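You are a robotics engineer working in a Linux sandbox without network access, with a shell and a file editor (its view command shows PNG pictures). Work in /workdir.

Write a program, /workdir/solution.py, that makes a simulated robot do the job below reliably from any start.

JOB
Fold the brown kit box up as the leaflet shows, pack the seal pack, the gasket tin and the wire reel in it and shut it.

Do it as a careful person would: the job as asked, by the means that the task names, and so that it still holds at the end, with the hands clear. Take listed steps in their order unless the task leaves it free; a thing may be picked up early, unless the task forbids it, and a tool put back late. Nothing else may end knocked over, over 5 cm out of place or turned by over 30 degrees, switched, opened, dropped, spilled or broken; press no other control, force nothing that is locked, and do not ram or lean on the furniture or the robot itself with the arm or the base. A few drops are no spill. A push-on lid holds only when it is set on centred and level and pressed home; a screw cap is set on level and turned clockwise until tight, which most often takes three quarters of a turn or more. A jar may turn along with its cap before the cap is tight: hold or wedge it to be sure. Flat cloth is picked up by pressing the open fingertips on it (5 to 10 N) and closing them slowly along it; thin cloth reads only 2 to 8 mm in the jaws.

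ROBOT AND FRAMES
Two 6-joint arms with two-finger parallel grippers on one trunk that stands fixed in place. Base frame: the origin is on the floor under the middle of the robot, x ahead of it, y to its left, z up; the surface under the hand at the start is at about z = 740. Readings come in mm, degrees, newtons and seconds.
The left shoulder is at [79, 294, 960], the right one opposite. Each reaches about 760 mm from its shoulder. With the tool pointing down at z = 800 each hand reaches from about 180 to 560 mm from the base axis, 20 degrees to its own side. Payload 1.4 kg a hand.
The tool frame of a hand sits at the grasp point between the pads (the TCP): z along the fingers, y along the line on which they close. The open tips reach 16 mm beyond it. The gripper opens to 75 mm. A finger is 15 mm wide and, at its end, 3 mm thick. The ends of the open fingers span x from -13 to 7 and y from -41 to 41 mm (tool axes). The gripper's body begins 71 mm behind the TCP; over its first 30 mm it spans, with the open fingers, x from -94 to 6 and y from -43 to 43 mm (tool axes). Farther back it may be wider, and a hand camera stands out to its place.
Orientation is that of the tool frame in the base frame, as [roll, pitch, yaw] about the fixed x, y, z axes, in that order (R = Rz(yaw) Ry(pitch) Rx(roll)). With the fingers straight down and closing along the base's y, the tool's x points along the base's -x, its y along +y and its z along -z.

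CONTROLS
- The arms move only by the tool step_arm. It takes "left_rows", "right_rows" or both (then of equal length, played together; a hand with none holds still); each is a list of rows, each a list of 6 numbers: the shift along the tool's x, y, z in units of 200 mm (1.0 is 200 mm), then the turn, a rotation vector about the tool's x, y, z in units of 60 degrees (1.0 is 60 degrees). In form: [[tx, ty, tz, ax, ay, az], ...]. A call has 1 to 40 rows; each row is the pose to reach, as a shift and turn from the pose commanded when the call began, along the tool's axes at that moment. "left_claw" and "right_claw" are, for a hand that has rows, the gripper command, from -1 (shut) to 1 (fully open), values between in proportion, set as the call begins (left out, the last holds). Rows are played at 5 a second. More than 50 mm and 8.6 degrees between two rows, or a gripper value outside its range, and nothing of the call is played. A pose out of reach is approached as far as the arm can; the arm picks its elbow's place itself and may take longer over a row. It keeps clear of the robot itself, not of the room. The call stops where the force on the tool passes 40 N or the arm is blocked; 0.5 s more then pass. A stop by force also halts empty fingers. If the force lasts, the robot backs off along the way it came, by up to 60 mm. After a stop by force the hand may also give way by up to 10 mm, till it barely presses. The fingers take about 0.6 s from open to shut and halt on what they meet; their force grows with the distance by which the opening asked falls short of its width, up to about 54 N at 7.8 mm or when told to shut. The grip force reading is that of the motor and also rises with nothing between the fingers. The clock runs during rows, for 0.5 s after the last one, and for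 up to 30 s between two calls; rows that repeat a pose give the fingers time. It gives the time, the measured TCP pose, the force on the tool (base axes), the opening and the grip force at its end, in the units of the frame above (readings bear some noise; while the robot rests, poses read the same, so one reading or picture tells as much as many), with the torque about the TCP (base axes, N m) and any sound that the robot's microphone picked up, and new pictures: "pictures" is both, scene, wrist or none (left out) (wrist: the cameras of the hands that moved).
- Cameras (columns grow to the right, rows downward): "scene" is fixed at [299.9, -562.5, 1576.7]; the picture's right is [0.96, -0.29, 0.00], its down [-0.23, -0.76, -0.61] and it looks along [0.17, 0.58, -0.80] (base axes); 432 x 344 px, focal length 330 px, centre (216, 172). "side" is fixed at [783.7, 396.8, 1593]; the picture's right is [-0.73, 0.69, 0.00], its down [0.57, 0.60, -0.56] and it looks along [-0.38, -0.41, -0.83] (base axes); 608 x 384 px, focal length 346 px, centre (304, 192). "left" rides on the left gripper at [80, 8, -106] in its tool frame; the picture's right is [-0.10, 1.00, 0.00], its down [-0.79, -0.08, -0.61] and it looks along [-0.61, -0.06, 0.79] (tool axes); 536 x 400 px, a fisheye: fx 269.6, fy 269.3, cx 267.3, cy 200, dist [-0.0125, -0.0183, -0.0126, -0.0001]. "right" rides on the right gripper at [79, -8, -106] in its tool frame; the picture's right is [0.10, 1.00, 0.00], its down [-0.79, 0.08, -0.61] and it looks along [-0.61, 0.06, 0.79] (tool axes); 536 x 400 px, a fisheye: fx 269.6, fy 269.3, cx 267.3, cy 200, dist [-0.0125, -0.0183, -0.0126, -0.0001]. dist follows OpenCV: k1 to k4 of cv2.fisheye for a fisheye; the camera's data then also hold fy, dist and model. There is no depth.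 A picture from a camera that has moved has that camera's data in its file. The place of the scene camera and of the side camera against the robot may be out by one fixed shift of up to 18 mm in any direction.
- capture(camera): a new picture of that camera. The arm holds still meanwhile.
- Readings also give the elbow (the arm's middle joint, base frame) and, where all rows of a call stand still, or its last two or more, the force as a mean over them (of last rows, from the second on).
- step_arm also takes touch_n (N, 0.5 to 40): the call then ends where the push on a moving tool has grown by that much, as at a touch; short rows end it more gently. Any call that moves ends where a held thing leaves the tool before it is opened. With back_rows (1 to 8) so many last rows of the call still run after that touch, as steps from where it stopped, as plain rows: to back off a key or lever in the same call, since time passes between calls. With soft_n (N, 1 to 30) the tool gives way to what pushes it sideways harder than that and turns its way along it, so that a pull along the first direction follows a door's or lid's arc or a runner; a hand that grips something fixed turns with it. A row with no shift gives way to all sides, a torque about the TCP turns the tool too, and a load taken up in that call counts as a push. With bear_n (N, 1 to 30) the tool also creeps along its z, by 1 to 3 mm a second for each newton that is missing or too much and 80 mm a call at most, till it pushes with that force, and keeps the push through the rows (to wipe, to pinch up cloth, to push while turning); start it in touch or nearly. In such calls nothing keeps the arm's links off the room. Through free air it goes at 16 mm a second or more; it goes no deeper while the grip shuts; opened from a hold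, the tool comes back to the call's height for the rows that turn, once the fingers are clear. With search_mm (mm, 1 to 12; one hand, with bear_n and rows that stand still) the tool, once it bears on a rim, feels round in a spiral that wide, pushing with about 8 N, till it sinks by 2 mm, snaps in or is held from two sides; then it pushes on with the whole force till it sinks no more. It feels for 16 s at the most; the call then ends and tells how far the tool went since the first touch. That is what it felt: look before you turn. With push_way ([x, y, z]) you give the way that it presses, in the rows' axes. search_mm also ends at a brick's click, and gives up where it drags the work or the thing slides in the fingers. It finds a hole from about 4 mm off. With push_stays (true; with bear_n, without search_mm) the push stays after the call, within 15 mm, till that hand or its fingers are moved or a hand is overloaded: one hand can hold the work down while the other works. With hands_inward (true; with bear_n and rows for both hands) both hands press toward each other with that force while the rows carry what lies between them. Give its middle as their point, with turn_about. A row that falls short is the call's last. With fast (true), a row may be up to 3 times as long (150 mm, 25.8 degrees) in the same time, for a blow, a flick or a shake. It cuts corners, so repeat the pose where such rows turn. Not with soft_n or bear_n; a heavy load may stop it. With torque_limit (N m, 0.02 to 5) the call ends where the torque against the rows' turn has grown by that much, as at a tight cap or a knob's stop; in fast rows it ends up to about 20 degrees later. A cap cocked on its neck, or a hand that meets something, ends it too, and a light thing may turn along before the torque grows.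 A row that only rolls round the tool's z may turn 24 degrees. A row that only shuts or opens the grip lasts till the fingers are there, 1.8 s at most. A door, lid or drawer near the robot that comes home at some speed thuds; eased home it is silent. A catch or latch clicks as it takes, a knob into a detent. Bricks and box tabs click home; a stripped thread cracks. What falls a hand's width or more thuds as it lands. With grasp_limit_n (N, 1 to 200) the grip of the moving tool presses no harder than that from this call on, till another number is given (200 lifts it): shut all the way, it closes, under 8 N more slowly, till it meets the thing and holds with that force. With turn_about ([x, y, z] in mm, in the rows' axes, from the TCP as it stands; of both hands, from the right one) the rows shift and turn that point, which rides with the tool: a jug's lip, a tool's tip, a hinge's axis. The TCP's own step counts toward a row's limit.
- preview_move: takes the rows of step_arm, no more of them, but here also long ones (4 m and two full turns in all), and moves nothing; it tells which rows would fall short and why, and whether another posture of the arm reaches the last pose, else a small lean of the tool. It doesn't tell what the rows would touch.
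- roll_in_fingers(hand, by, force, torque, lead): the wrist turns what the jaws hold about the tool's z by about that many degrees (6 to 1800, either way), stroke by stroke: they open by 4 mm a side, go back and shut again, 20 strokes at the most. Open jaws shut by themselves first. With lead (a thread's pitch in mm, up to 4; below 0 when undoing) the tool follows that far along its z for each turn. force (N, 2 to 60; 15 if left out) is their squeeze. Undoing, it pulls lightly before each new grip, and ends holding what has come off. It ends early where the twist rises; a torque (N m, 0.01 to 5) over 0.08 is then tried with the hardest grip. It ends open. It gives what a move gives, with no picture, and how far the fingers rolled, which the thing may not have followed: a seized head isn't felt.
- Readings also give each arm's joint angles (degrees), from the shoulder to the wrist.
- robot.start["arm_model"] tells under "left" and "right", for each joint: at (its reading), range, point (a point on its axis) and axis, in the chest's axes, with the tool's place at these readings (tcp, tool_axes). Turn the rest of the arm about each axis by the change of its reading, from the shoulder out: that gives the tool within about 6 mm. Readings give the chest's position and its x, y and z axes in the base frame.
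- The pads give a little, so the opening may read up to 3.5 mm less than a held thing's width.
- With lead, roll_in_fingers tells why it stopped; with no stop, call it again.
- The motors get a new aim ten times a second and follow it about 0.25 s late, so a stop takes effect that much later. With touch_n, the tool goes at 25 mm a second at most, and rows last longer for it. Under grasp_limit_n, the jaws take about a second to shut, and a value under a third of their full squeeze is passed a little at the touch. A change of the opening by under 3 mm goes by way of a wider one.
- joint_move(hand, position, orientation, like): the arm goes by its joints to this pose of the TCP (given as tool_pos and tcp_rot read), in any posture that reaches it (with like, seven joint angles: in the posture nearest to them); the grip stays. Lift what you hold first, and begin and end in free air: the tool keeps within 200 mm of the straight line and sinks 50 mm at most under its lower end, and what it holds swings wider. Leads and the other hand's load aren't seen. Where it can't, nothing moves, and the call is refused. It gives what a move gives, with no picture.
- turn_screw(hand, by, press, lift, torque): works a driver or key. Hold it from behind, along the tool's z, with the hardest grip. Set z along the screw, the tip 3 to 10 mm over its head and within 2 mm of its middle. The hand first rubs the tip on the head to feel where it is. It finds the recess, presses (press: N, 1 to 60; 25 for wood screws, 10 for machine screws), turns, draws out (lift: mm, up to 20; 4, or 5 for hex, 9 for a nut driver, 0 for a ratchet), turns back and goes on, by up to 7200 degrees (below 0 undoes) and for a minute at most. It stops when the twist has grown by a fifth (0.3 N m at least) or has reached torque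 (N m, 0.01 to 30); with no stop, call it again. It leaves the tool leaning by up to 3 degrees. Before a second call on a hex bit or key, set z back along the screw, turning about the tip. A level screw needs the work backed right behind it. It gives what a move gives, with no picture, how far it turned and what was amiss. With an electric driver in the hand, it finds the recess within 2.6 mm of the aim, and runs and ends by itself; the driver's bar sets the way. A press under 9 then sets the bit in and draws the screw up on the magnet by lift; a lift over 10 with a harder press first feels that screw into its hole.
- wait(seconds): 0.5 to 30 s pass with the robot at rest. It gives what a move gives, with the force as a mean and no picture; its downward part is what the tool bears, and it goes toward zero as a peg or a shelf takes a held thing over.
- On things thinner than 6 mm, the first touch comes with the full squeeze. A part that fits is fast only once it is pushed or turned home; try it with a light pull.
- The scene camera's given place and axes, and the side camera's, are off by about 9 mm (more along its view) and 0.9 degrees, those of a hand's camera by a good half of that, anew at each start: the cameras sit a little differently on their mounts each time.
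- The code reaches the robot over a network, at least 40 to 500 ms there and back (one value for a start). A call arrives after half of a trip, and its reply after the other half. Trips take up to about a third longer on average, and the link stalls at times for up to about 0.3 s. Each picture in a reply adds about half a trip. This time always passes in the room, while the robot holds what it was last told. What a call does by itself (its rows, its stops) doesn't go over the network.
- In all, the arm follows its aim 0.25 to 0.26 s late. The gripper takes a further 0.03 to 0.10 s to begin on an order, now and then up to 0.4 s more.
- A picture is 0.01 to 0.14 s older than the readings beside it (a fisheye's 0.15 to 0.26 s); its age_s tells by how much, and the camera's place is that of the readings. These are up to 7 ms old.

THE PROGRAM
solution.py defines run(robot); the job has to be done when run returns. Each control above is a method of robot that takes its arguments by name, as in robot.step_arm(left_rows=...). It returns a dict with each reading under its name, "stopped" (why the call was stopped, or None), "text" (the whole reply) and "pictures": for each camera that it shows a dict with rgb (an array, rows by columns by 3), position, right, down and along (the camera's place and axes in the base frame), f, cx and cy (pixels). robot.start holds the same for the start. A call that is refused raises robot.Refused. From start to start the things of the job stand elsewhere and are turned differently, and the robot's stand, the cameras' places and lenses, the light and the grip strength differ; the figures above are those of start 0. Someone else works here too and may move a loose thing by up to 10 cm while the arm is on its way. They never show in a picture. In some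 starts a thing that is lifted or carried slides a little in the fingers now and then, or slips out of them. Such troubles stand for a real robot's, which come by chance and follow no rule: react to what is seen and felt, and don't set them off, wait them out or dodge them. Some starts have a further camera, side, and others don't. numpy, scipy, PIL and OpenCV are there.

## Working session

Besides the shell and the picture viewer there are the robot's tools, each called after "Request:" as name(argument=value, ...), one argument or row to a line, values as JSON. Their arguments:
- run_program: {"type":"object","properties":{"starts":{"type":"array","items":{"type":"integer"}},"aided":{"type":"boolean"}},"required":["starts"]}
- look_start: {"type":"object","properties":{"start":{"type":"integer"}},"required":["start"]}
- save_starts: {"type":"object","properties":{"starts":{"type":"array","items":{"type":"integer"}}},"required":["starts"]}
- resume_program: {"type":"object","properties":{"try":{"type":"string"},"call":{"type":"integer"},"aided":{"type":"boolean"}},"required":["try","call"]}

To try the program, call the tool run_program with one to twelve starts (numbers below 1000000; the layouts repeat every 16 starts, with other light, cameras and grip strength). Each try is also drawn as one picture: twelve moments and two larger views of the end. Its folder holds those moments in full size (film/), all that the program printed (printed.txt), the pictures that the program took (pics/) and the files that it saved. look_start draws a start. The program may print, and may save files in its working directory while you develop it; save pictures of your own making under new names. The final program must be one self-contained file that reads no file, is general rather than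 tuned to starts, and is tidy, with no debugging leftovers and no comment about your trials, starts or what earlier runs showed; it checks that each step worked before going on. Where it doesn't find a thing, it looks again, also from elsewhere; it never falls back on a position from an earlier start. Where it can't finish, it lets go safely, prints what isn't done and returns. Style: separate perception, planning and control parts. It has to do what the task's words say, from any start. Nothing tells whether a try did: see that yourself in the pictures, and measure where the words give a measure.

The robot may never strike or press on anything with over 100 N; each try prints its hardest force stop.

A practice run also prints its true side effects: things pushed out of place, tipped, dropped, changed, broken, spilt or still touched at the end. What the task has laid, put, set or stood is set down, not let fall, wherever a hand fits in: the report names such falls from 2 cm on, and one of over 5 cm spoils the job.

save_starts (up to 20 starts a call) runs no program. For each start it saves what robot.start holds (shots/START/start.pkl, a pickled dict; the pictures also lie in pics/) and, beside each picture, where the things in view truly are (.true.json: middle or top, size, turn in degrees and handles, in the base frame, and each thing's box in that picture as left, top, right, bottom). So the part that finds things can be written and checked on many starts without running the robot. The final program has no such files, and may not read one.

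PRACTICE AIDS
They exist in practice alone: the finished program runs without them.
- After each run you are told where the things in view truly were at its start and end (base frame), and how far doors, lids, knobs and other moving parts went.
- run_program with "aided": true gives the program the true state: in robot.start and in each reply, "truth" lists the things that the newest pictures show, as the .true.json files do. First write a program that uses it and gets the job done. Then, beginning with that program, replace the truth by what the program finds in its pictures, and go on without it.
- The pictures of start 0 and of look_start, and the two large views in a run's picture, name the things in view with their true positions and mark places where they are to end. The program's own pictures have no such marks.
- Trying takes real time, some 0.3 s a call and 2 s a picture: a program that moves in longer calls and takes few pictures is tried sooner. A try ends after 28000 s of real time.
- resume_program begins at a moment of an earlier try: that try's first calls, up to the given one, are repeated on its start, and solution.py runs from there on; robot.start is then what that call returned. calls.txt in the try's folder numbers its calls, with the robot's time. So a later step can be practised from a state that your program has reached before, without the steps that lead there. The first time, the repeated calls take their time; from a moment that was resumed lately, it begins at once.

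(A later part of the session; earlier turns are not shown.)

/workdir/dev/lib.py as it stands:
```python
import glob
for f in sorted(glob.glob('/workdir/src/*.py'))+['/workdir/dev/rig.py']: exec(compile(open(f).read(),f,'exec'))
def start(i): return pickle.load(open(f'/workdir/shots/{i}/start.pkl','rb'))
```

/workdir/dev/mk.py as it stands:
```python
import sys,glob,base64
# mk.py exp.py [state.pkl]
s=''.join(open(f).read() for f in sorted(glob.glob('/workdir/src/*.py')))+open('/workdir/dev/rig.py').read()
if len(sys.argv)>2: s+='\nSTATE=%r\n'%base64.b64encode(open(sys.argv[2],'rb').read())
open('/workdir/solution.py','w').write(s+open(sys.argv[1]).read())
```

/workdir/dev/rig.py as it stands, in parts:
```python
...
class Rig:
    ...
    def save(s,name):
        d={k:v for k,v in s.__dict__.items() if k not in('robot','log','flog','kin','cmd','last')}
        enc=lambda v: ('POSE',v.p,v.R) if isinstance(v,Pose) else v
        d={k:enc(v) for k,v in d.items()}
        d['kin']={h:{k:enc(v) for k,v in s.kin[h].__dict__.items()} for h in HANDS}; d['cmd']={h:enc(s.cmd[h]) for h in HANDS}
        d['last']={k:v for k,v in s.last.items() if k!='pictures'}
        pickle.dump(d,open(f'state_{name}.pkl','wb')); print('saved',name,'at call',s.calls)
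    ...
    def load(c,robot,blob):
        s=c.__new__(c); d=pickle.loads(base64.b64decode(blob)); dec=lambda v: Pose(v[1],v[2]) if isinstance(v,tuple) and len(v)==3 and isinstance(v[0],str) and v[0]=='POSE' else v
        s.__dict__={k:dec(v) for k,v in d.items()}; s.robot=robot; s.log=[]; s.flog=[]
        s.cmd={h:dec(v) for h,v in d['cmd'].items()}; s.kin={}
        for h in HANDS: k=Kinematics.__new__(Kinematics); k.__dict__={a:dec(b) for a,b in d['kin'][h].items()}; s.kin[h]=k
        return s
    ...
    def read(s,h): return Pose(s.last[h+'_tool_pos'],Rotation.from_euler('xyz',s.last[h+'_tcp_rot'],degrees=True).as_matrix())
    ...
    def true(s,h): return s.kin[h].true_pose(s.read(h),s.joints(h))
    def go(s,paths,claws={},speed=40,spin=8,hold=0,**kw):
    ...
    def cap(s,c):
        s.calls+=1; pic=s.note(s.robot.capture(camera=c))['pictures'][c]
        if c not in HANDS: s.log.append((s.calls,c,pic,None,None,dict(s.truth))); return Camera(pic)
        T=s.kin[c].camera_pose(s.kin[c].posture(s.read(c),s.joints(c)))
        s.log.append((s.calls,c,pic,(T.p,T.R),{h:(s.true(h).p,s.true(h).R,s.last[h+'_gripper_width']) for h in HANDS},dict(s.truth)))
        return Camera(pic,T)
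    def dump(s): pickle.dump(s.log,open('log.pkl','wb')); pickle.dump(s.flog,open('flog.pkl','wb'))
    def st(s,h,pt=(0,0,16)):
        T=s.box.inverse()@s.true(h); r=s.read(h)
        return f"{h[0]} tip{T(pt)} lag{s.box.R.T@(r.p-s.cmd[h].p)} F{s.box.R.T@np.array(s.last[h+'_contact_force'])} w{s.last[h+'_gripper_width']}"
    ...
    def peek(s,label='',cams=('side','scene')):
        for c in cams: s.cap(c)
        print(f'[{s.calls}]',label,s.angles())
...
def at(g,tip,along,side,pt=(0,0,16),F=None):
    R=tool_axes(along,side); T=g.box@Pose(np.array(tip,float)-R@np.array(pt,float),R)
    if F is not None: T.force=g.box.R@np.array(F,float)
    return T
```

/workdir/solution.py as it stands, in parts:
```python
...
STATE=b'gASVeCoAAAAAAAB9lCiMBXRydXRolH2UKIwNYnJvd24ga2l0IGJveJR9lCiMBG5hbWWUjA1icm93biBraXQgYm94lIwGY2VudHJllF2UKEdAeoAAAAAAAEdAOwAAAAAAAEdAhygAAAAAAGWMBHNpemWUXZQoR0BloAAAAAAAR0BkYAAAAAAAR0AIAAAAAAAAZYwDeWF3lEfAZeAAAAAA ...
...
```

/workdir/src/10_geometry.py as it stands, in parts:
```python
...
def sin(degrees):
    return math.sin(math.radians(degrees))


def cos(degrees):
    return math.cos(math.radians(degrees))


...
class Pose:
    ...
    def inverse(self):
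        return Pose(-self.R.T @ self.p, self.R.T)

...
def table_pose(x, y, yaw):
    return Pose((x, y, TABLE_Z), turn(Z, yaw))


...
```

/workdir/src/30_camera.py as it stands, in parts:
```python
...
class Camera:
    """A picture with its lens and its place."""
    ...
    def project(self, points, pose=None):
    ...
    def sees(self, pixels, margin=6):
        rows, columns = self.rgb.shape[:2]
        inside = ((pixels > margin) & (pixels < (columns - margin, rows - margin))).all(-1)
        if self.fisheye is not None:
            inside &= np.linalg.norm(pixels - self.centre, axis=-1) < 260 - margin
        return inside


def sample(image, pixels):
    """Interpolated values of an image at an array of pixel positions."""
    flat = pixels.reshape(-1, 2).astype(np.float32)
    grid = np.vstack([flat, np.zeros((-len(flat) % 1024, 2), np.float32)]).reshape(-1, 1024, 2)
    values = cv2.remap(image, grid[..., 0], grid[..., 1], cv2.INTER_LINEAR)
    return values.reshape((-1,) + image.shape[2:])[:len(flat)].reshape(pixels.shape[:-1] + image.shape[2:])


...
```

View /workdir/v/a.png

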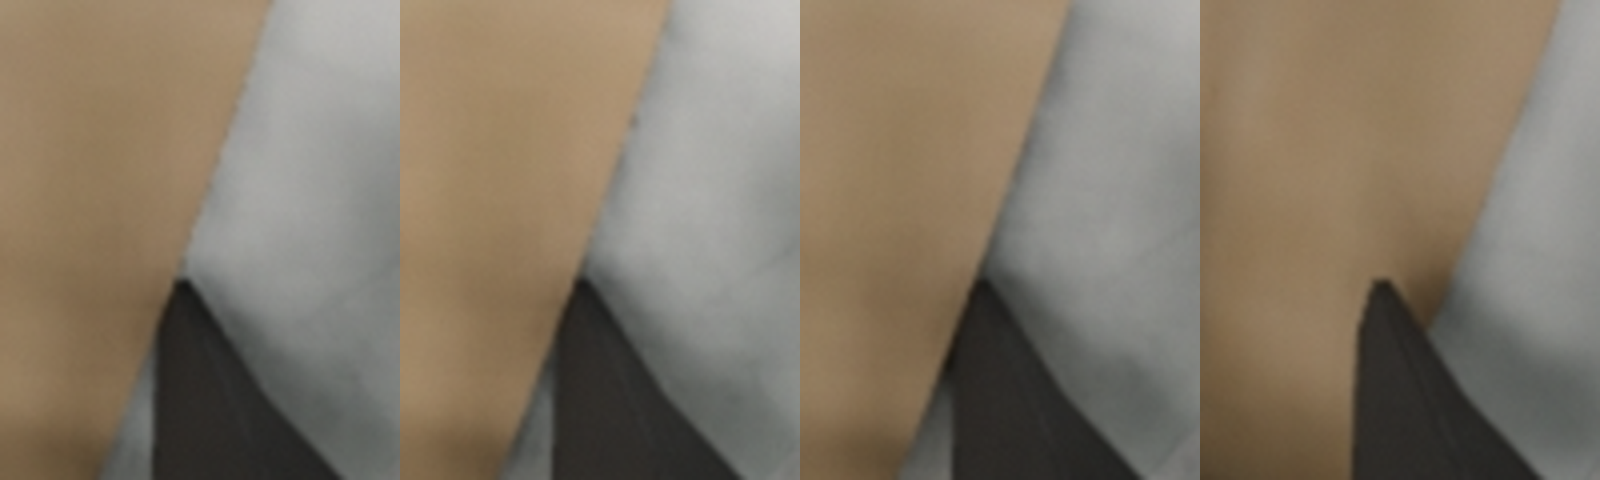

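```bash
cd /workdir; python3 - <<'EOF'
exec(open('/workdir/dev/lib.py').read())
import json
for i in range(16):
    T={}
    for f in glob.glob(f'shots/{i}/pics/*.true.json'):
        for t in json.load(open(f))['things']: T[t['name']]=t
    s=start(i); b=T['brown kit box']; es=[]
    for c in ('scene','side','left','right'):
        cam=Camera(s['pictures'][c]); xs=np.arange(50,450,2.); ys=np.arange(-500,500,10.)
        P=np.stack(list(np.meshgrid(xs,ys,indexing='ij'))+[np.full((len(xs),len(ys)),740.)],-1); uv=cam.project(P); L=sample(cam.rgb.min(-1),uv); ok=cam.sees(uv)
        g=np.where(ok[2:]&ok[:-2],np.clip(L[2:]-L[:-2],-40,40),0).sum(1); es.append(xs[g.argmax()+1])
    print(i,'edge',es,'box',b['centre'][:2],b['yaw']%360-180,{k:(T[k]['centre'][:2],T[k].get('size') if i==1 else '') for k in ('scrap tray','box leaflet') if k in T})
EOF
```

```text
0 edge [np.float64(166.0), np.float64(336.0), np.float64(342.0), np.float64(332.0)] box [478.0, 70.0] -14.0 {}
1 edge [np.float64(336.0), np.float64(352.0), np.float64(324.0), np.float64(320.0)] box [488.0, -76.0] -4.0 {'scrap tray': ([530.0, 385.0], [120.0, 100.0, 25.0])}
2 edge [np.float64(186.0), np.float64(242.0), np.float64(164.0), np.float64(208.0)] box [366.0, 74.0] -22.0 {}
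3 edge [np.float64(184.0), np.float64(220.0), np.float64(200.0), np.float64(194.0)] box [386.0, -195.0] -31.0 {}
4 edge [np.float64(242.0), np.float64(192.0), np.float64(418.0), np.float64(194.0)] box [385.0, 93.0] 11.0 {}
5 edge [np.float64(356.0), np.float64(334.0), np.float64(336.0), np.float64(342.0)] box [474.0, -52.0] -23.0 {'scrap tray': ([530.0, 385.0], '')}
6 edge [np.float64(228.0), np.float64(250.0), np.float64(242.0), np.float64(234.0)] box [422.0, -48.0] 13.0 {}
7 edge [np.float64(232.0), np.float64(240.0), np.float64(230.0), np.float64(246.0)] box [448.0, 60.0] 20.0 {'scrap tray': ([430.0, 485.0], '')}
8 edge [np.float64(280.0), np.float64(286.0), np.float64(262.0), np.float64(292.0)] box [412.0, -82.0] 6.0 {}
9 edge [np.float64(298.0), np.float64(284.0), np.float64(280.0), np.float64(284.0)] box [459.0, 9.0] -8.0 {}
10 edge [np.float64(156.0), np.float64(332.0), np.float64(326.0), np.float64(328.0)] box [475.0, 85.0] 18.0 {}
11 edge [np.float64(184.0), np.float64(244.0), np.float64(416.0), np.float64(176.0)] box [325.0, -53.0] 20.0 {}
12 edge [np.float64(254.0), np.float64(242.0), np.float64(250.0), np.float64(250.0)] box [424.0, 27.0] 5.0 {'scrap tray': ([430.0, 435.0], '')}
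13 edge [np.float64(306.0), np.float64(302.0), np.float64(304.0), np.float64(286.0)] box [422.0, 47.0] -14.0 {}
14 edge [np.float64(230.0), np.float64(226.0), np.float64(244.0), np.float64(236.0)] box [472.0, -63.0] -23.0 {}
15 edge [np.float64(170.0), np.float64(184.0), np.float64(196.0), np.float64(176.0)] box [343.0, 107.0] -15.0 {}
```

```bash
cd /workdir && cat >> dev/rig.py <<'EOF'
def retruth(g):
    """aided: follow the box by the change of its true place"""
    b=g.truth['brown kit box']; now=table_pose(b['centre'][0],b['centre'][1],b['yaw']%360-180)
    g.box=g.off@now
def setoff(g):
    b=g.truth['brown kit box']; g.off=g.box@table_pose(b['centre'][0],b['centre'][1],b['yaw']%360-180).inverse()
EOF
cat > dev/e.py <<'EOF'
def run(robot):
    g=Rig.load(robot,STATE); C=(5.5,0,16); setoff(g)
    L=lambda p,F=None: at(g,p,(0,-.6,-1),(0,1,0),C,F)
    g.go({'left':L((0,30,30)),'right':at(g,(-170,-150,120),(0,.4,-1),(0,-1,0))},claws={'left':60})
    g.go({'left':[L((0,30,3)),L((0,30,3),(0,0,-6))]},speed=8,hold=1)
    g.go({'left':[L((-80,35,3),(-2,0,-6)),L((-80,35,3),(0,0,-12))]},speed=8,hold=2); g.peek('dragged'); retruth(g); print(g.st('left',C))
    pt=(5.5,38,16)
    R=lambda p,F=None,t=25: at(g,p,(sin(t),0.3,-cos(t)),(0,-1,0),pt,F)
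    g.go({'right':[R((-160,-40,60)),R((-155,-40,-20))]},claws={'right':75},hold=1); print(g.st('right',pt))
    g.go({'right':[R((-122,-40,-20))]},speed=5,hold=1); print(g.st('right',pt)); g.peek()
    for u,z in ((-120,-10),(-118,0),(-114,10)):
        g.go({'right':[R((u,-40,z))]},speed=4,hold=1); print(g.st('right',pt)); g.peek('',['side']); g.cap('right')
    g.save('under')
    g.dump()
EOF
python3 dev/mk.py dev/e.py runs/004_start12/state_cal.pkl
```

```text
(no output)
```

Request:
resume_program(
  try="004_start12",
  call=19,
  aided=true,
)

```text
start 12: the program ran to its end; ended at 52 s after 18 calls; force stops 0; side effects: kit box is still touched; picture: runs/010_start12/film.png
truly, at the start (base frame, mm): brown kit box middle [424.0, 27.0, 741.0], turned -175.0 degrees; seal pack middle [353.0, 302.0, 750.0], turned 137.0 degrees; brown kit box inside top [425.0, 25.0, 743.0], turned -175.0 degrees; gasket tin middle [560.0, 323.0, 749.0], turned 17.0 degrees; wire reel middle [328.0, -395.0, 749.0], turned -145.0 degrees; brown kit box right back ear middle [322.0, -88.0, 741.0], turned to 0.0 degrees (shut 90.0, open 0.0); brown kit box right side middle [314.0, 18.0, 741.0], turned to 0.0 degrees (shut 90.0, open 0.0); diaphragm middle [370.0, 575.0, 751.0], turned -90.0 degrees; brown kit box right lid wing middle [341.0, -191.0, 741.0], turned to 0.0 degrees (shut 90.0, open 0.0); scrap tray middle [430.0, 435.0, 752.0], turned -90.0 degrees; brown kit box back wall middle [433.0, -79.0, 741.0], turned to -0.0 degrees (shut 90.0, open 0.0); ring nut middle [325.0, 670.0, 748.0], turned -90.0 degrees; brown kit box right front ear middle [305.0, 125.0, 741.0], turned to -0.0 degrees (shut 90.0, open 0.0); brown kit box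 lid middle [441.0, -180.0, 741.0], turned to 0.0 degrees (shut 90.0, open 0.0); brown kit box front wall middle [416.0, 133.0, 741.0], turned to -0.0 degrees (shut 90.0, open 0.0); torn diaphragm middle [500.0, 575.0, 751.0], turned -90.0 degrees
truly, at the end (base frame, mm): brown kit box middle [375.0, 29.0, 741.0], turned -170.0 degrees; seal pack middle [353.0, 302.0, 750.0], turned 137.0 degrees; brown kit box inside top [375.0, 27.0, 743.0], turned -170.0 degrees; gasket tin middle [560.0, 323.0, 749.0], turned 17.0 degrees; wire reel middle [328.0, -395.0, 749.0], turned -145.0 degrees; brown kit box right side middle [265.0, 9.0, 741.0], turned to 0.0 degrees (shut 90.0, open 0.0); brown kit box right back ear middle [283.0, -95.0, 742.0], turned to 1.4 degrees (shut 90.0, open 0.0); brown kit box front wall middle [356.0, 133.0, 742.0], turned to 0.0 degrees (shut 90.0, open 0.0); brown kit box wall top middle [352.0, 161.0, 742.0], turned to -0.0 degrees (shut 90.0, open 0.0); brown kit box right front ear middle [247.0, 115.0, 742.0], turned to 0.0 degrees (shut 90.0, open 0.0); brown kit box back wall middle [393.0, -76.0, 741.0], turned to 0.0 degrees (shut 90.0, open 0.0); brown kit box inner wall middle [347.0, 188.0, 742.0], turned to -0.0 degrees (shut 90.0, open 0.0); brown kit box left side middle [484.0, 48.0, 742.0], turned to 0.0 degrees (shut 90.0, open 0.0); brown kit box left front ear middle [466.0, 153.0, 742.0], turned to 0.0 degrees (shut 90.0, open 0.0); brown kit box right lid wing middle [311.0, -196.0, 742.0], turned to 0.1 degrees (shut 90.0, open 0.0); brown kit box left back ear middle [502.0, -57.0, 742.0], turned to 0.0 degrees (shut 90.0, open 0.0)
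truly, parts that move: brown kit box right back ear turns from 90 (shut) to 0 (open) degrees: 0 at the start, 0 to 1.8 on the way, 1.4 at the end; brown kit box right side turns from 90 (shut) to 0 (open) degrees: 0 at the start, -0.3 to 0.1 on the way, 0 at the end; brown kit box right lid wing turns from 90 (shut) to 0 (open) degrees: 0 at the start, 0 to 0.1 on the way, 0.1 at the end; brown kit box back wall turns from 90 (shut) to 0 (open) degrees: -0 at the start, -0 to -0 on the way, 0 at the end; brown kit box right front ear turns from 90 (shut) to 0 (open) degrees: -0 at the start, -0 to -0 on the way, 0 at the end; brown kit box lid turns from 90 (shut) to 0 (open) degrees: 0 at the start, 0 to 0 on the way, 0 at the end; brown kit box front wall turns from 90 (shut) to 0 (open) degrees: -0 at the start, -0 to -0 on the way, 0 at the end; brown kit box wall top turns from 90 (shut) to 0 (open) degrees: -0 at the start, -0 to -0 on the way, -0 at the end
[24] dragged  box[370.0, 26.0, 741.0] -170.0 t0
l tip[-15.6  34.1   3.9] lag[ 32.  -36.9  30.2] F[ 2.8 -0.5 12.8] w60.0
  # 25 ["stopped in row 5 (right hand): the arm was blocked (arm near the robot's body); the commanded pose is now the measured one"]
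r tip[-160.8  -61.6   72.4] lag[0. 0. 0.] F[-0.7 -0.1 -0.2] w74.4
r tip[-129.5  -43.4    1. ] lag[-7.  -2.8 20.9] F[-13.3  -7.8  31.9] w74.3
[28]  nBE=2 box[374.0, 28.0, 742.0] -170.0 t0
r tip[-129.1  -43.3    1.9] lag[-8.7 -2.5 11.7] F[-9.  -4.7 17.4] w74.0
[30]  nBE=2 box[374.0, 28.0, 742.0] -170.0 t0
r tip[-128.5  -43.     2.9] lag[-10.   -2.1   2.3] F[-5.7 -1.4  6.4] w74.1
[33]  nBE=2 box[375.0, 28.0, 742.0] -170.0 t0
r tip[-128.5  -44.     4.4] lag[-13.5  -2.6  -6.7] F[-3.2  0.1 -0.7] w74.3
[36]  nBE=1 box[375.0, 29.0, 741.0] -170.0 t0
saved under at call 37
```

```bash
cd /workdir && cat > dev/e.py <<'EOF'
def run(robot):
    g=Rig.load(robot,STATE); C=(5.5,0,16); setoff(g)
    L=lambda p,F=None: at(g,p,(.1,-.6,-1),(0,1,0),C,F)
    pt=(5.5,38,16)
    g.go({'left':L((108,30,30))})
    g.go({'left':[L((108,30,3)),L((108,30,3),(0,0,-22))]},speed=8,hold=2)
    for tilt,F in ((12,6),(12,9),(25,6)):
        R=lambda p,F=None,th=0: at(g,p,(sin(tilt),0.1,-cos(tilt)),(0,-1,0),pt,F)
        g.go({'right':[R((-145,-30,60)),R((-143,-30,20))]},claws={'right':75})
        g.go({'right':[R((-140,-30,0)),R((-139,-30,0),(0,0,-3))]},speed=6)
        g.go({'right':R((-136,-30,0),(F,0,-3)),'left':L((108,30,3),(-F/2,0,-22))},speed=8,hold=1); print(tilt,F,g.st('right',pt))
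        for t in (0,1.5,3,5,8,12):
            g.go({'right':[R((86.5-222*cos(t),-30,222*sin(t)),(F*cos(t)+1*sin(t),0,1*cos(t)-F*sin(t)))]},speed=4); print(g.st('right',pt),end=' '); g.peek('',['side'])
            if t>2 and g.truth['brown kit box left side']['now']<.5: break
        g.go({'right':[R((-160,-30,60))],'left':L((108,30,3),(0,0,-22))},speed=10); g.peek('off',['side'])
        if abs(g.truth['brown kit box left side']['now'])>4: break
    g.dump()
EOF
python3 dev/mk.py dev/e.py runs/004_start12/state_cal.pkl
```

```text
(no output)
```

Request:
resume_program(
  try="004_start12",
  call=19,
  aided=true,
)

```text
start 12: the program ran to its end; ended at 90 s after 35 calls; force stops 0; side effects: kit box left side is still touched; picture: runs/011_start12/film.png
truly, at the start (base frame, mm): brown kit box middle [424.0, 27.0, 741.0], turned -175.0 degrees; seal pack middle [353.0, 302.0, 750.0], turned 137.0 degrees; brown kit box inside top [425.0, 25.0, 743.0], turned -175.0 degrees; gasket tin middle [560.0, 323.0, 749.0], turned 17.0 degrees; wire reel middle [328.0, -395.0, 749.0], turned -145.0 degrees; brown kit box right back ear middle [322.0, -88.0, 741.0], turned to 0.0 degrees (shut 90.0, open 0.0); brown kit box right side middle [314.0, 18.0, 741.0], turned to 0.0 degrees (shut 90.0, open 0.0); diaphragm middle [370.0, 575.0, 751.0], turned -90.0 degrees; brown kit box right lid wing middle [341.0, -191.0, 741.0], turned to 0.0 degrees (shut 90.0, open 0.0); scrap tray middle [430.0, 435.0, 752.0], turned -90.0 degrees; brown kit box back wall middle [433.0, -79.0, 741.0], turned to -0.0 degrees (shut 90.0, open 0.0); ring nut middle [325.0, 670.0, 748.0], turned -90.0 degrees; brown kit box right front ear middle [305.0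, 125.0, 741.0], turned to -0.0 degrees (shut 90.0, open 0.0); brown kit box lid middle [441.0, -180.0, 741.0], turned to 0.0 degrees (shut 90.0, open 0.0); brown kit box front wall middle [416.0, 133.0, 741.0], turned to -0.0 degrees (shut 90.0, open 0.0); torn diaphragm middle [500.0, 575.0, 751.0], turned -90.0 degrees
truly, at the end (base frame, mm): brown kit box middle [439.0, 20.0, 742.0], turned -171.0 degrees; seal pack middle [353.0, 302.0, 750.0], turned 137.0 degrees; brown kit box inside top [440.0, 18.0, 743.0], turned -171.0 degrees; gasket tin middle [560.0, 323.0, 749.0], turned 17.0 degrees; wire reel middle [328.0, -395.0, 749.0], turned -145.0 degrees; brown kit box left side middle [549.0, 37.0, 742.0], turned to 0.0 degrees (shut 90.0, open 0.0); brown kit box left front ear middle [533.0, 143.0, 742.0], turned to 0.1 degrees (shut 90.0, open 0.0); brown kit box right side middle [330.0, 3.0, 742.0], turned to -0.0 degrees (shut 90.0, open 0.0); brown kit box front wall middle [423.0, 125.0, 742.0], turned to 0.0 degrees (shut 90.0, open 0.0); brown kit box right back ear middle [346.0, -101.0, 742.0], turned to 0.0 degrees (shut 90.0, open 0.0); brown kit box left back ear middle [565.0, -67.0, 742.0], turned to 0.1 degrees (shut 90.0, open 0.0); brown kit box wall top middle [419.0, 153.0, 742.0], turned to -0.0 degrees (shut 90.0, open 0.0); brown kit box right front ear middle [313.0, 109.0, 742.0], turned to 0.0 degrees (shut 90.0, open 0.0); brown kit box inner wall middle [415.0, 180.0, 742.0], turned to -0.0 degrees (shut 90.0, open 0.0); brown kit box back wall middle [456.0, -85.0, 742.0], turned to -0.0 degrees (shut 90.0, open 0.0); box leaflet middle [737.0, -6.0, 873.0], turned -89.0 degrees
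truly, parts that move: brown kit box right back ear turns from 90 (shut) to 0 (open) degrees: 0 at the start, 0 to 0 on the way, 0 at the end; brown kit box right side turns from 90 (shut) to 0 (open) degrees: 0 at the start, 0 to 0 on the way, -0 at the end; brown kit box right lid wing turns from 90 (shut) to 0 (open) degrees: 0 at the start, 0 to 0 on the way, -0 at the end; brown kit box back wall turns from 90 (shut) to 0 (open) degrees: -0 at the start, -0 to -0 on the way, -0 at the end; brown kit box right front ear turns from 90 (shut) to 0 (open) degrees: -0 at the start, -0 to -0 on the way, 0 at the end; brown kit box lid turns from 90 (shut) to 0 (open) degrees: 0 at the start, 0 to 0 on the way, 0 at the end; brown kit box front wall turns from 90 (shut) to 0 (open) degrees: -0 at the start, -0 to -0 on the way, 0 at the end; brown kit box wall top turns from 90 (shut) to 0 (open) degrees: -0 at the start, -0 to -0 on the way, -0 at the end
  # 24 ['stopped in row 7 (left hand): the arm was blocked (hand on something outside); the commanded pose is now the measured one']
12 6 r tip[-139.4  -29.8    0.9] lag[0. 0. 0.] F[ 0.7  1.  -0.7] w74.8
r tip[-91.4 -17.   12.2] lag[ 1.2  0.2 -1.5] F[ 0.3 -0.   0.2] w74.8 [26]   box[435.0, 22.0, 742.0] -172.0 t0
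r tip[-92.  -17.3  14.8] lag[ 0.9  0.3 -4.3] F[-0.4 -0.4  0.4] w74.8 [28]   box[435.0, 22.0, 742.0] -172.0 t0
r tip[-91.4 -17.7  22. ] lag[ 1.5  0.1 -2.3] F[-0.9  1.3 -2.2] w74.8 [30]   box[435.0, 22.0, 742.0] -172.0 t0
[32] off  box[434.0, 23.0, 742.0] -172.0 t0
  # 35 ['stopped in row 10 (left hand): the arm was blocked (hand on something outside); the commanded pose is now the measured one']
12 9 r tip[-128.4  -30.6    0.7] lag[0. 0. 0.] F[-0.4  0.   0.2] w74.8
r tip[-72.4 -14.   20.3] lag[ 0.6 -1.5 -1.4] F[-0.9 -0.1 -0.7] w74.8 [37]   box[438.0, 21.0, 742.0] -172.0 t0
r tip[-73.1 -13.3  23.6] lag[ 0.3 -0.2 -3.1] F[ 1.4  1.3 -1.6] w74.8 [39]   box[438.0, 21.0, 742.0] -172.0 t0
r tip[-72.3 -14.4  27.7] lag[ 1.4 -0.8 -4. ] F[-0.   0.6 -1.4] w74.8 [41]   box[438.0, 21.0, 742.0] -172.0 t0
  # 42 ['stopped in row 15 (left hand): the arm was blocked (hand on something outside); the commanded pose is now the measured one']
[43] off  box[438.0, 20.0, 742.0] -172.0 t0
  # 46 ['stopped in row 22 (left hand): the arm was blocked (hand on something outside); the commanded pose is now the measured one']
25 6 r tip[-126.3  -28.9    1.2] lag[0. 0. 0.] F[-0.4  0.8  1.2] w74.7
r tip[-101.9  -19.8   14.7] lag[-1.9 -1.  -3.3] F[0.7 0.7 0.2] w74.8 [48]   box[439.0, 21.0, 742.0] -171.0 t0
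r tip[-101.9  -19.3   19.6] lag[-1.6 -0.1 -3.6] F[0.7 0.3 0.3] w74.8 [50]   box[439.0, 21.0, 742.0] -171.0 t0
r tip[-102.   -20.1   24.4] lag[-1.5 -0.6 -4.1] F[ 0.7  1.5 -0.7] w74.8 [52]   box[439.0, 21.0, 742.0] -171.0 t0
  # 53 ['stopped in row 14 (left hand): the arm was blocked (hand on something outside); the commanded pose is now the measured one']
[54] off  box[439.0, 20.0, 742.0] -171.0 t0
```

```bash
cd /workdir && sed -i 's/(.1,-.6,-1)/(.08,-.33,-1)/; s/(0,0,-22)/(0,0,-20)/g; s/(-F\/2,0,-22)/(-F*.4,0,-20)/; s/(108,30,/(108,45,/g; s/((12,6),(12,9),(25,6))/((12,6),(12,8))/; s/R=lambda p,F=None,th=0: at(g,p,(sin(tilt),0.1,/R=lambda p,F=None,th=0: at(g,p,(sin(tilt),0.25,/' dev/e.py && sed -i "s/g.peek('off',\['side'\])/g.peek('off',['side']); retruth(g)/" dev/e.py && python3 dev/mk.py dev/e.py runs/004_start12/state_cal.pkl
```

```text
(no output)
```

Request:
resume_program(
  try="004_start12",
  call=19,
  aided=true,
)

```text
start 12: the program ran to its end; ended at 73 s after 36 calls; force stops 0; side effects: kit box left side is still touched; picture: runs/012_start12/film.png
truly, at the start (base frame, mm): brown kit box middle [424.0, 27.0, 741.0], turned -175.0 degrees; seal pack middle [353.0, 302.0, 750.0], turned 137.0 degrees; brown kit box inside top [425.0, 25.0, 743.0], turned -175.0 degrees; gasket tin middle [560.0, 323.0, 749.0], turned 17.0 degrees; wire reel middle [328.0, -395.0, 749.0], turned -145.0 degrees; brown kit box right back ear middle [322.0, -88.0, 741.0], turned to 0.0 degrees (shut 90.0, open 0.0); brown kit box right side middle [314.0, 18.0, 741.0], turned to 0.0 degrees (shut 90.0, open 0.0); diaphragm middle [370.0, 575.0, 751.0], turned -90.0 degrees; brown kit box right lid wing middle [341.0, -191.0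, 741.0], turned to 0.0 degrees (shut 90.0, open 0.0); scrap tray middle [430.0, 435.0, 752.0], turned -90.0 degrees; brown kit box back wall middle [433.0, -79.0, 741.0], turned to -0.0 degrees (shut 90.0, open 0.0); ring nut middle [325.0, 670.0, 748.0], turned -90.0 degrees; brown kit box right front ear middle [305.0, 125.0, 741.0], turned to -0.0 degrees (shut 90.0, open 0.0); brown kit box lid middle [441.0, -180.0, 741.0], turned to 0.0 degrees (shut 90.0, open 0.0); brown kit box front wall middle [416.0, 133.0, 741.0], turned to -0.0 degrees (shut 90.0, open 0.0); torn diaphragm middle [500.0, 575.0, 751.0], turned -90.0 degrees
truly, at the end (base frame, mm): brown kit box middle [427.0, 25.0, 742.0], turned -174.0 degrees; seal pack middle [353.0, 302.0, 750.0], turned 137.0 degrees; brown kit box inside top [427.0, 23.0, 743.0], turned -174.0 degrees; gasket tin middle [560.0, 323.0, 749.0], turned 17.0 degrees; wire reel middle [328.0, -395.0, 749.0], turned -145.0 degrees; brown kit box left side middle [537.0, 37.0, 741.0], turned to -0.0 degrees (shut 90.0, open 0.0); brown kit box left front ear middle [526.0, 144.0, 742.0], turned to 0.2 degrees (shut 90.0, open 0.0); brown kit box right side middle [316.0, 13.0, 742.0], turned to 0.8 degrees (shut 90.0, open 0.0); brown kit box right back ear middle [328.0, -92.0, 742.0], turned to -0.1 degrees (shut 90.0, open 0.0); brown kit box front wall middle [415.0, 131.0, 742.0], turned to 0.5 degrees (shut 90.0, open 0.0); brown kit box wall top middle [412.0, 158.0, 742.0], turned to -0.0 degrees (shut 90.0, open 0.0); brown kit box left back ear middle [549.0, -68.0, 742.0], turned to 0.1 degrees (shut 90.0, open 0.0); brown kit box right front ear middle [305.0, 120.0, 742.0], turned to -0.1 degrees (shut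 90.0, open 0.0); brown kit box inner wall middle [409.0, 186.0, 742.0], turned to -0.0 degrees (shut 90.0, open 0.0); brown kit box back wall middle [438.0, -81.0, 742.0], turned to 0.1 degrees (shut 90.0, open 0.0); brown kit box right lid wing middle [349.0, -195.0, 742.0], turned to -0.0 degrees (shut 90.0, open 0.0)
truly, parts that move: brown kit box right back ear turns from 90 (shut) to 0 (open) degrees: 0 at the start, -0.1 to 0 on the way, -0.1 at the end; brown kit box right side turns from 90 (shut) to 0 (open) degrees: 0 at the start, 0 to 2.7 on the way, 0.8 at the end; brown kit box right lid wing turns from 90 (shut) to 0 (open) degrees: 0 at the start, 0 to 0 on the way, -0 at the end; brown kit box back wall turns from 90 (shut) to 0 (open) degrees: -0 at the start, -0 to 2.9 on the way, 0.1 at the end; brown kit box right front ear turns from 90 (shut) to 0 (open) degrees: -0 at the start, -0.1 to -0 on the way, -0.1 at the end; brown kit box lid turns from 90 (shut) to 0 (open) degrees: 0 at the start, 0 to 0 on the way, 0 at the end; brown kit box front wall turns from 90 (shut) to 0 (open) degrees: -0 at the start, -0 to 1.1 on the way, 0.5 at the end; brown kit box wall top turns from 90 (shut) to 0 (open) degrees: -0 at the start, -0 to -0 on the way, -0 at the end
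12 6 r tip[-134.5  -31.4    0.9] lag[-30.3  -4.7  -8. ] F[-5.6 -0.6  2.6] w74.8
r tip[-133.6  -31.7    1.7] lag[-40.1 -13.1 -20.3] F[-6.3 -1.7  0.1] w74.8 [26]   box[425.0, 27.0, 742.0] -175.0 t0
r tip[-133.3  -31.9    3.6] lag[-39.4 -12.7 -23.9] F[-5.6 -1.  -1.5] w74.8 [28]   box[425.0, 26.0, 742.0] -175.0 t0
r tip[-133.4  -32.1    9.7] lag[-39.4 -12.4 -23. ] F[-5.  -1.1 -0.1] w74.8 [30]  fS=2 box[425.0, 26.0, 744.0] -175.0 t2
r tip[-132.7  -32.5   15.9] lag[-38.5 -12.2 -23.8] F[-5.4 -0.9 -0.3] w74.8 [32]  fS=4 BW=1 box[425.0, 26.0, 747.0] -175.0 t4
r tip[-131.9  -32.6   27.4] lag[-38.2 -11.2 -22.5] F[-4.1 -1.3 -1.4] w74.8 [34]  nS=2 fS=6 BW=2 box[426.0, 26.0, 751.0] -175.0 t6
r tip[-129.9  -32.8   42.4] lag[-37.3  -9.9 -21.3] F[-3.3  0.7 -1.1] w74.8 [36]  nS=3 fS=10 FW=1 BW=3 box[427.0, 26.0, 756.0] -175.0 t10
[38] off  box[425.0, 26.0, 742.0] -175.0 t0
12 8 r tip[-133.5  -33.3    1.2] lag[-42.3  -9.1 -14.7] F[-7.7 -1.2  2.9] w74.8
r tip[-132.1  -35.     1.9] lag[-51.5 -18.7 -27.8] F[-7.  -1.2 -0.2] w74.8 [43]   box[426.0, 25.0, 742.0] -174.0 t0
r tip[-131.7  -35.1    3.4] lag[-50.5 -18.  -31.5] F[-6.1 -0.9  0. ] w74.8 [45]   box[426.0, 25.0, 742.0] -174.0 t0
r tip[-131.6  -35.3    8.6] lag[-50.1 -17.6 -31.2] F[-6.8 -0.7 -0.4] w74.8 [47]  fS=2 box[427.0, 25.0, 744.0] -174.0 t2
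r tip[-130.8  -36.2   15.8] lag[-49.  -17.6 -30.6] F[-5.6  1.5 -1.5] w74.8 [49]  fS=4 box[427.0, 25.0, 747.0] -174.0 t4
r tip[-130.2  -36.1   26. ] lag[-48.3 -16.1 -30.4] F[-5.7 -1.2 -1.2] w74.8 [51]  nS=1 fS=6 BW=2 box[427.0, 25.0, 751.0] -174.0 t6
r tip[-128.   -36.6   40.2] lag[-46.8 -14.8 -29.1] F[-6.6 -1.3  0.4] w74.8 [53]  nS=3 fS=10 FW=1 BW=3 box[428.0, 25.0, 756.0] -174.0 t10
[55] off  box[427.0, 25.0, 742.0] -174.0 t0
```

```bash
cd /workdir && cat > dev/e.py <<'EOF'
def run(robot):
    g=Rig.load(robot,STATE); C=(5.5,0,16); setoff(g)
    L=lambda p,F=None: at(g,p,(.08,-.4,-1),(0,1,0),C,F)
    pt=(5.5,38,16); H=(30,65,3)
    g.go({'left':L((30,65,30))})
    g.go({'left':[L(H),L(H,(0,0,-18))]},speed=8,hold=2)
    tilt,F=12,7
    R=lambda p,F=None,t=tilt: at(g,p,(sin(t),0.35,-cos(t)),(0,-1,0),pt,F)
    g.go({'right':[R((-145,-30,60)),R((-143,-30,20))]},claws={'right':75})
    g.go({'right':[R((-140,-30,0)),R((-139,-30,0),(0,0,-3))]},speed=6)
    g.go({'right':R((-136,-30,0),(F,0,-3)),'left':L(H,(-F*.4,0,-18))},speed=8,hold=1); print(tilt,F,g.st('right',pt))
    for t,f in ((5,7),(12,7),(20,6),(30,4),(45,2)):
        g.go({'right':[R((-86.5-49*cos(t),-30,49*sin(t)),(f*cos(t)+1.5*sin(t),0,1.5*cos(t)-f*sin(t)))]},speed=4); print(g.st('right',pt),end=' '); g.peek('',['side'])
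    g.go({'right':[R((-165,-30,40))],'left':L(H,(0,0,-12))},speed=10); g.peek('off',['side']); retruth(g)
    g.save('s45')
    g.dump()
EOF
python3 dev/mk.py dev/e.py runs/004_start12/state_cal.pkl
```

```text
(no output)
```

Request:
resume_program(
  try="004_start12",
  call=19,
  aided=true,
)

```text
start 12: the program ran to its end; ended at 51 s after 17 calls; force stops 0; side effects: kit box is still touched; picture: runs/013_start12/film.png
truly, at the start (base frame, mm): brown kit box middle [424.0, 27.0, 741.0], turned -175.0 degrees; seal pack middle [353.0, 302.0, 750.0], turned 137.0 degrees; brown kit box inside top [425.0, 25.0, 743.0], turned -175.0 degrees; gasket tin middle [560.0, 323.0, 749.0], turned 17.0 degrees; wire reel middle [328.0, -395.0, 749.0], turned -145.0 degrees; brown kit box right back ear middle [322.0, -88.0, 741.0], turned to 0.0 degrees (shut 90.0, open 0.0); brown kit box right side middle [314.0, 18.0, 741.0], turned to 0.0 degrees (shut 90.0, open 0.0); diaphragm middle [370.0, 575.0, 751.0], turned -90.0 degrees; brown kit box right lid wing middle [341.0, -191.0, 741.0], turned to 0.0 degrees (shut 90.0, open 0.0); scrap tray middle [430.0, 435.0, 752.0], turned -90.0 degrees; brown kit box back wall middle [433.0, -79.0, 741.0], turned to -0.0 degrees (shut 90.0, open 0.0); ring nut middle [325.0, 670.0, 748.0], turned -90.0 degrees; brown kit box right front ear middle [305.0, 125.0, 741.0], turned to -0.0 degrees (shut 90.0, open 0.0); brown kit box lid middle [441.0, -180.0, 741.0], turned to 0.0 degrees (shut 90.0, open 0.0); brown kit box front wall middle [416.0, 133.0, 741.0], turned to -0.0 degrees (shut 90.0, open 0.0); torn diaphragm middle [500.0, 575.0, 751.0], turned -90.0 degrees
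truly, at the end (base frame, mm): brown kit box middle [427.0, 26.0, 741.0], turned -174.0 degrees; seal pack middle [353.0, 302.0, 750.0], turned 137.0 degrees; brown kit box inside top [427.0, 25.0, 743.0], turned -174.0 degrees; gasket tin middle [560.0, 323.0, 749.0], turned 17.0 degrees; wire reel middle [328.0, -395.0, 749.0], turned -145.0 degrees; brown kit box front wall middle [415.0, 132.0, 742.0], turned to 0.0 degrees (shut 90.0, open 0.0); brown kit box right side middle [317.0, 14.0, 742.0], turned to 1.2 degrees (shut 90.0, open 0.0); brown kit box wall top middle [412.0, 160.0, 742.0], turned to -0.0 degrees (shut 90.0, open 0.0); brown kit box left front ear middle [526.0, 145.0, 742.0], turned to 0.0 degrees (shut 90.0, open 0.0); brown kit box inner wall middle [409.0, 187.0, 742.0], turned to -0.0 degrees (shut 90.0, open 0.0); brown kit box right back ear middle [328.0, -91.0, 742.0], turned to 0.0 degrees (shut 90.0, open 0.0); brown kit box left side middle [538.0, 39.0, 742.0], turned to 0.0 degrees (shut 90.0, open 0.0); brown kit box right front ear middle [305.0, 121.0, 742.0], turned to 0.0 degrees (shut 90.0, open 0.0); brown kit box back wall middle [439.0, -79.0, 741.0], turned to 0.0 degrees (shut 90.0, open 0.0); brown kit box left back ear middle [549.0, -67.0, 742.0], turned to 0.0 degrees (shut 90.0, open 0.0); brown kit box right lid wing middle [350.0, -194.0, 742.0], turned to 0.0 degrees (shut 90.0, open 0.0)
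truly, parts that move: brown kit box right back ear turns from 90 (shut) to 0 (open) degrees: 0 at the start, 0 to 0 on the way, 0 at the end; brown kit box right side turns from 90 (shut) to 0 (open) degrees: 0 at the start, 0 to 3.3 on the way, 1.2 at the end; brown kit box right lid wing turns from 90 (shut) to 0 (open) degrees: 0 at the start, 0 to 0 on the way, 0 at the end; brown kit box back wall turns from 90 (shut) to 0 (open) degrees: -0 at the start, -0 to -0 on the way, 0 at the end; brown kit box right front ear turns from 90 (shut) to 0 (open) degrees: -0 at the start, -0 to -0 on the way, 0 at the end; brown kit box lid turns from 90 (shut) to 0 (open) degrees: 0 at the start, 0 to 0 on the way, 0 at the end; brown kit box front wall turns from 90 (shut) to 0 (open) degrees: -0 at the start, -0 to -0 on the way, 0 at the end; brown kit box wall top turns from 90 (shut) to 0 (open) degrees: -0 at the start, -0 to -0 on the way, -0 at the end
12 7 r tip[-133.8  -32.3    0.9] lag[-36.8  -5.4 -12.6] F[-6.1 -0.2  2.1] w75.1
r tip[-131.8  -33.8    3. ] lag[-46.9 -15.9 -29.1] F[-5.4 -1.3 -0.6] w75.1 [26]  nS=1 box[426.0, 27.0, 741.0] -174.0 t0
r tip[-130.8  -35.1    5.3] lag[-44.6 -15.  -29.7] F[-3.7 -0.4 -1. ] w75.1 [28]  nS=3 box[427.0, 26.0, 741.0] -174.0 t0
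r tip[-96.9 -18.5  28.8] lag[-6.5  2.4 -2.4] F[-0.6 -1.2  0.6] w75.1 [30]  nS=1 box[427.0, 26.0, 741.0] -174.0 t0
r tip[-101.5  -25.    29.3] lag[-1.2 -0.4 -3.3] F[-0.8 -0.2  1.1] w75.1 [32]  nS=1 box[427.0, 26.0, 741.0] -174.0 t0
r tip[-105.9  -27.5   35.7] lag[-1.7 -0.9 -3.7] F[-1.7 -0.6 -0.4] w75.1 [34]  nS=1 box[427.0, 26.0, 741.0] -174.0 t0
[36] off nS=1 box[427.0, 26.0, 741.0] -174.0 t0
saved s45 at call 36
```

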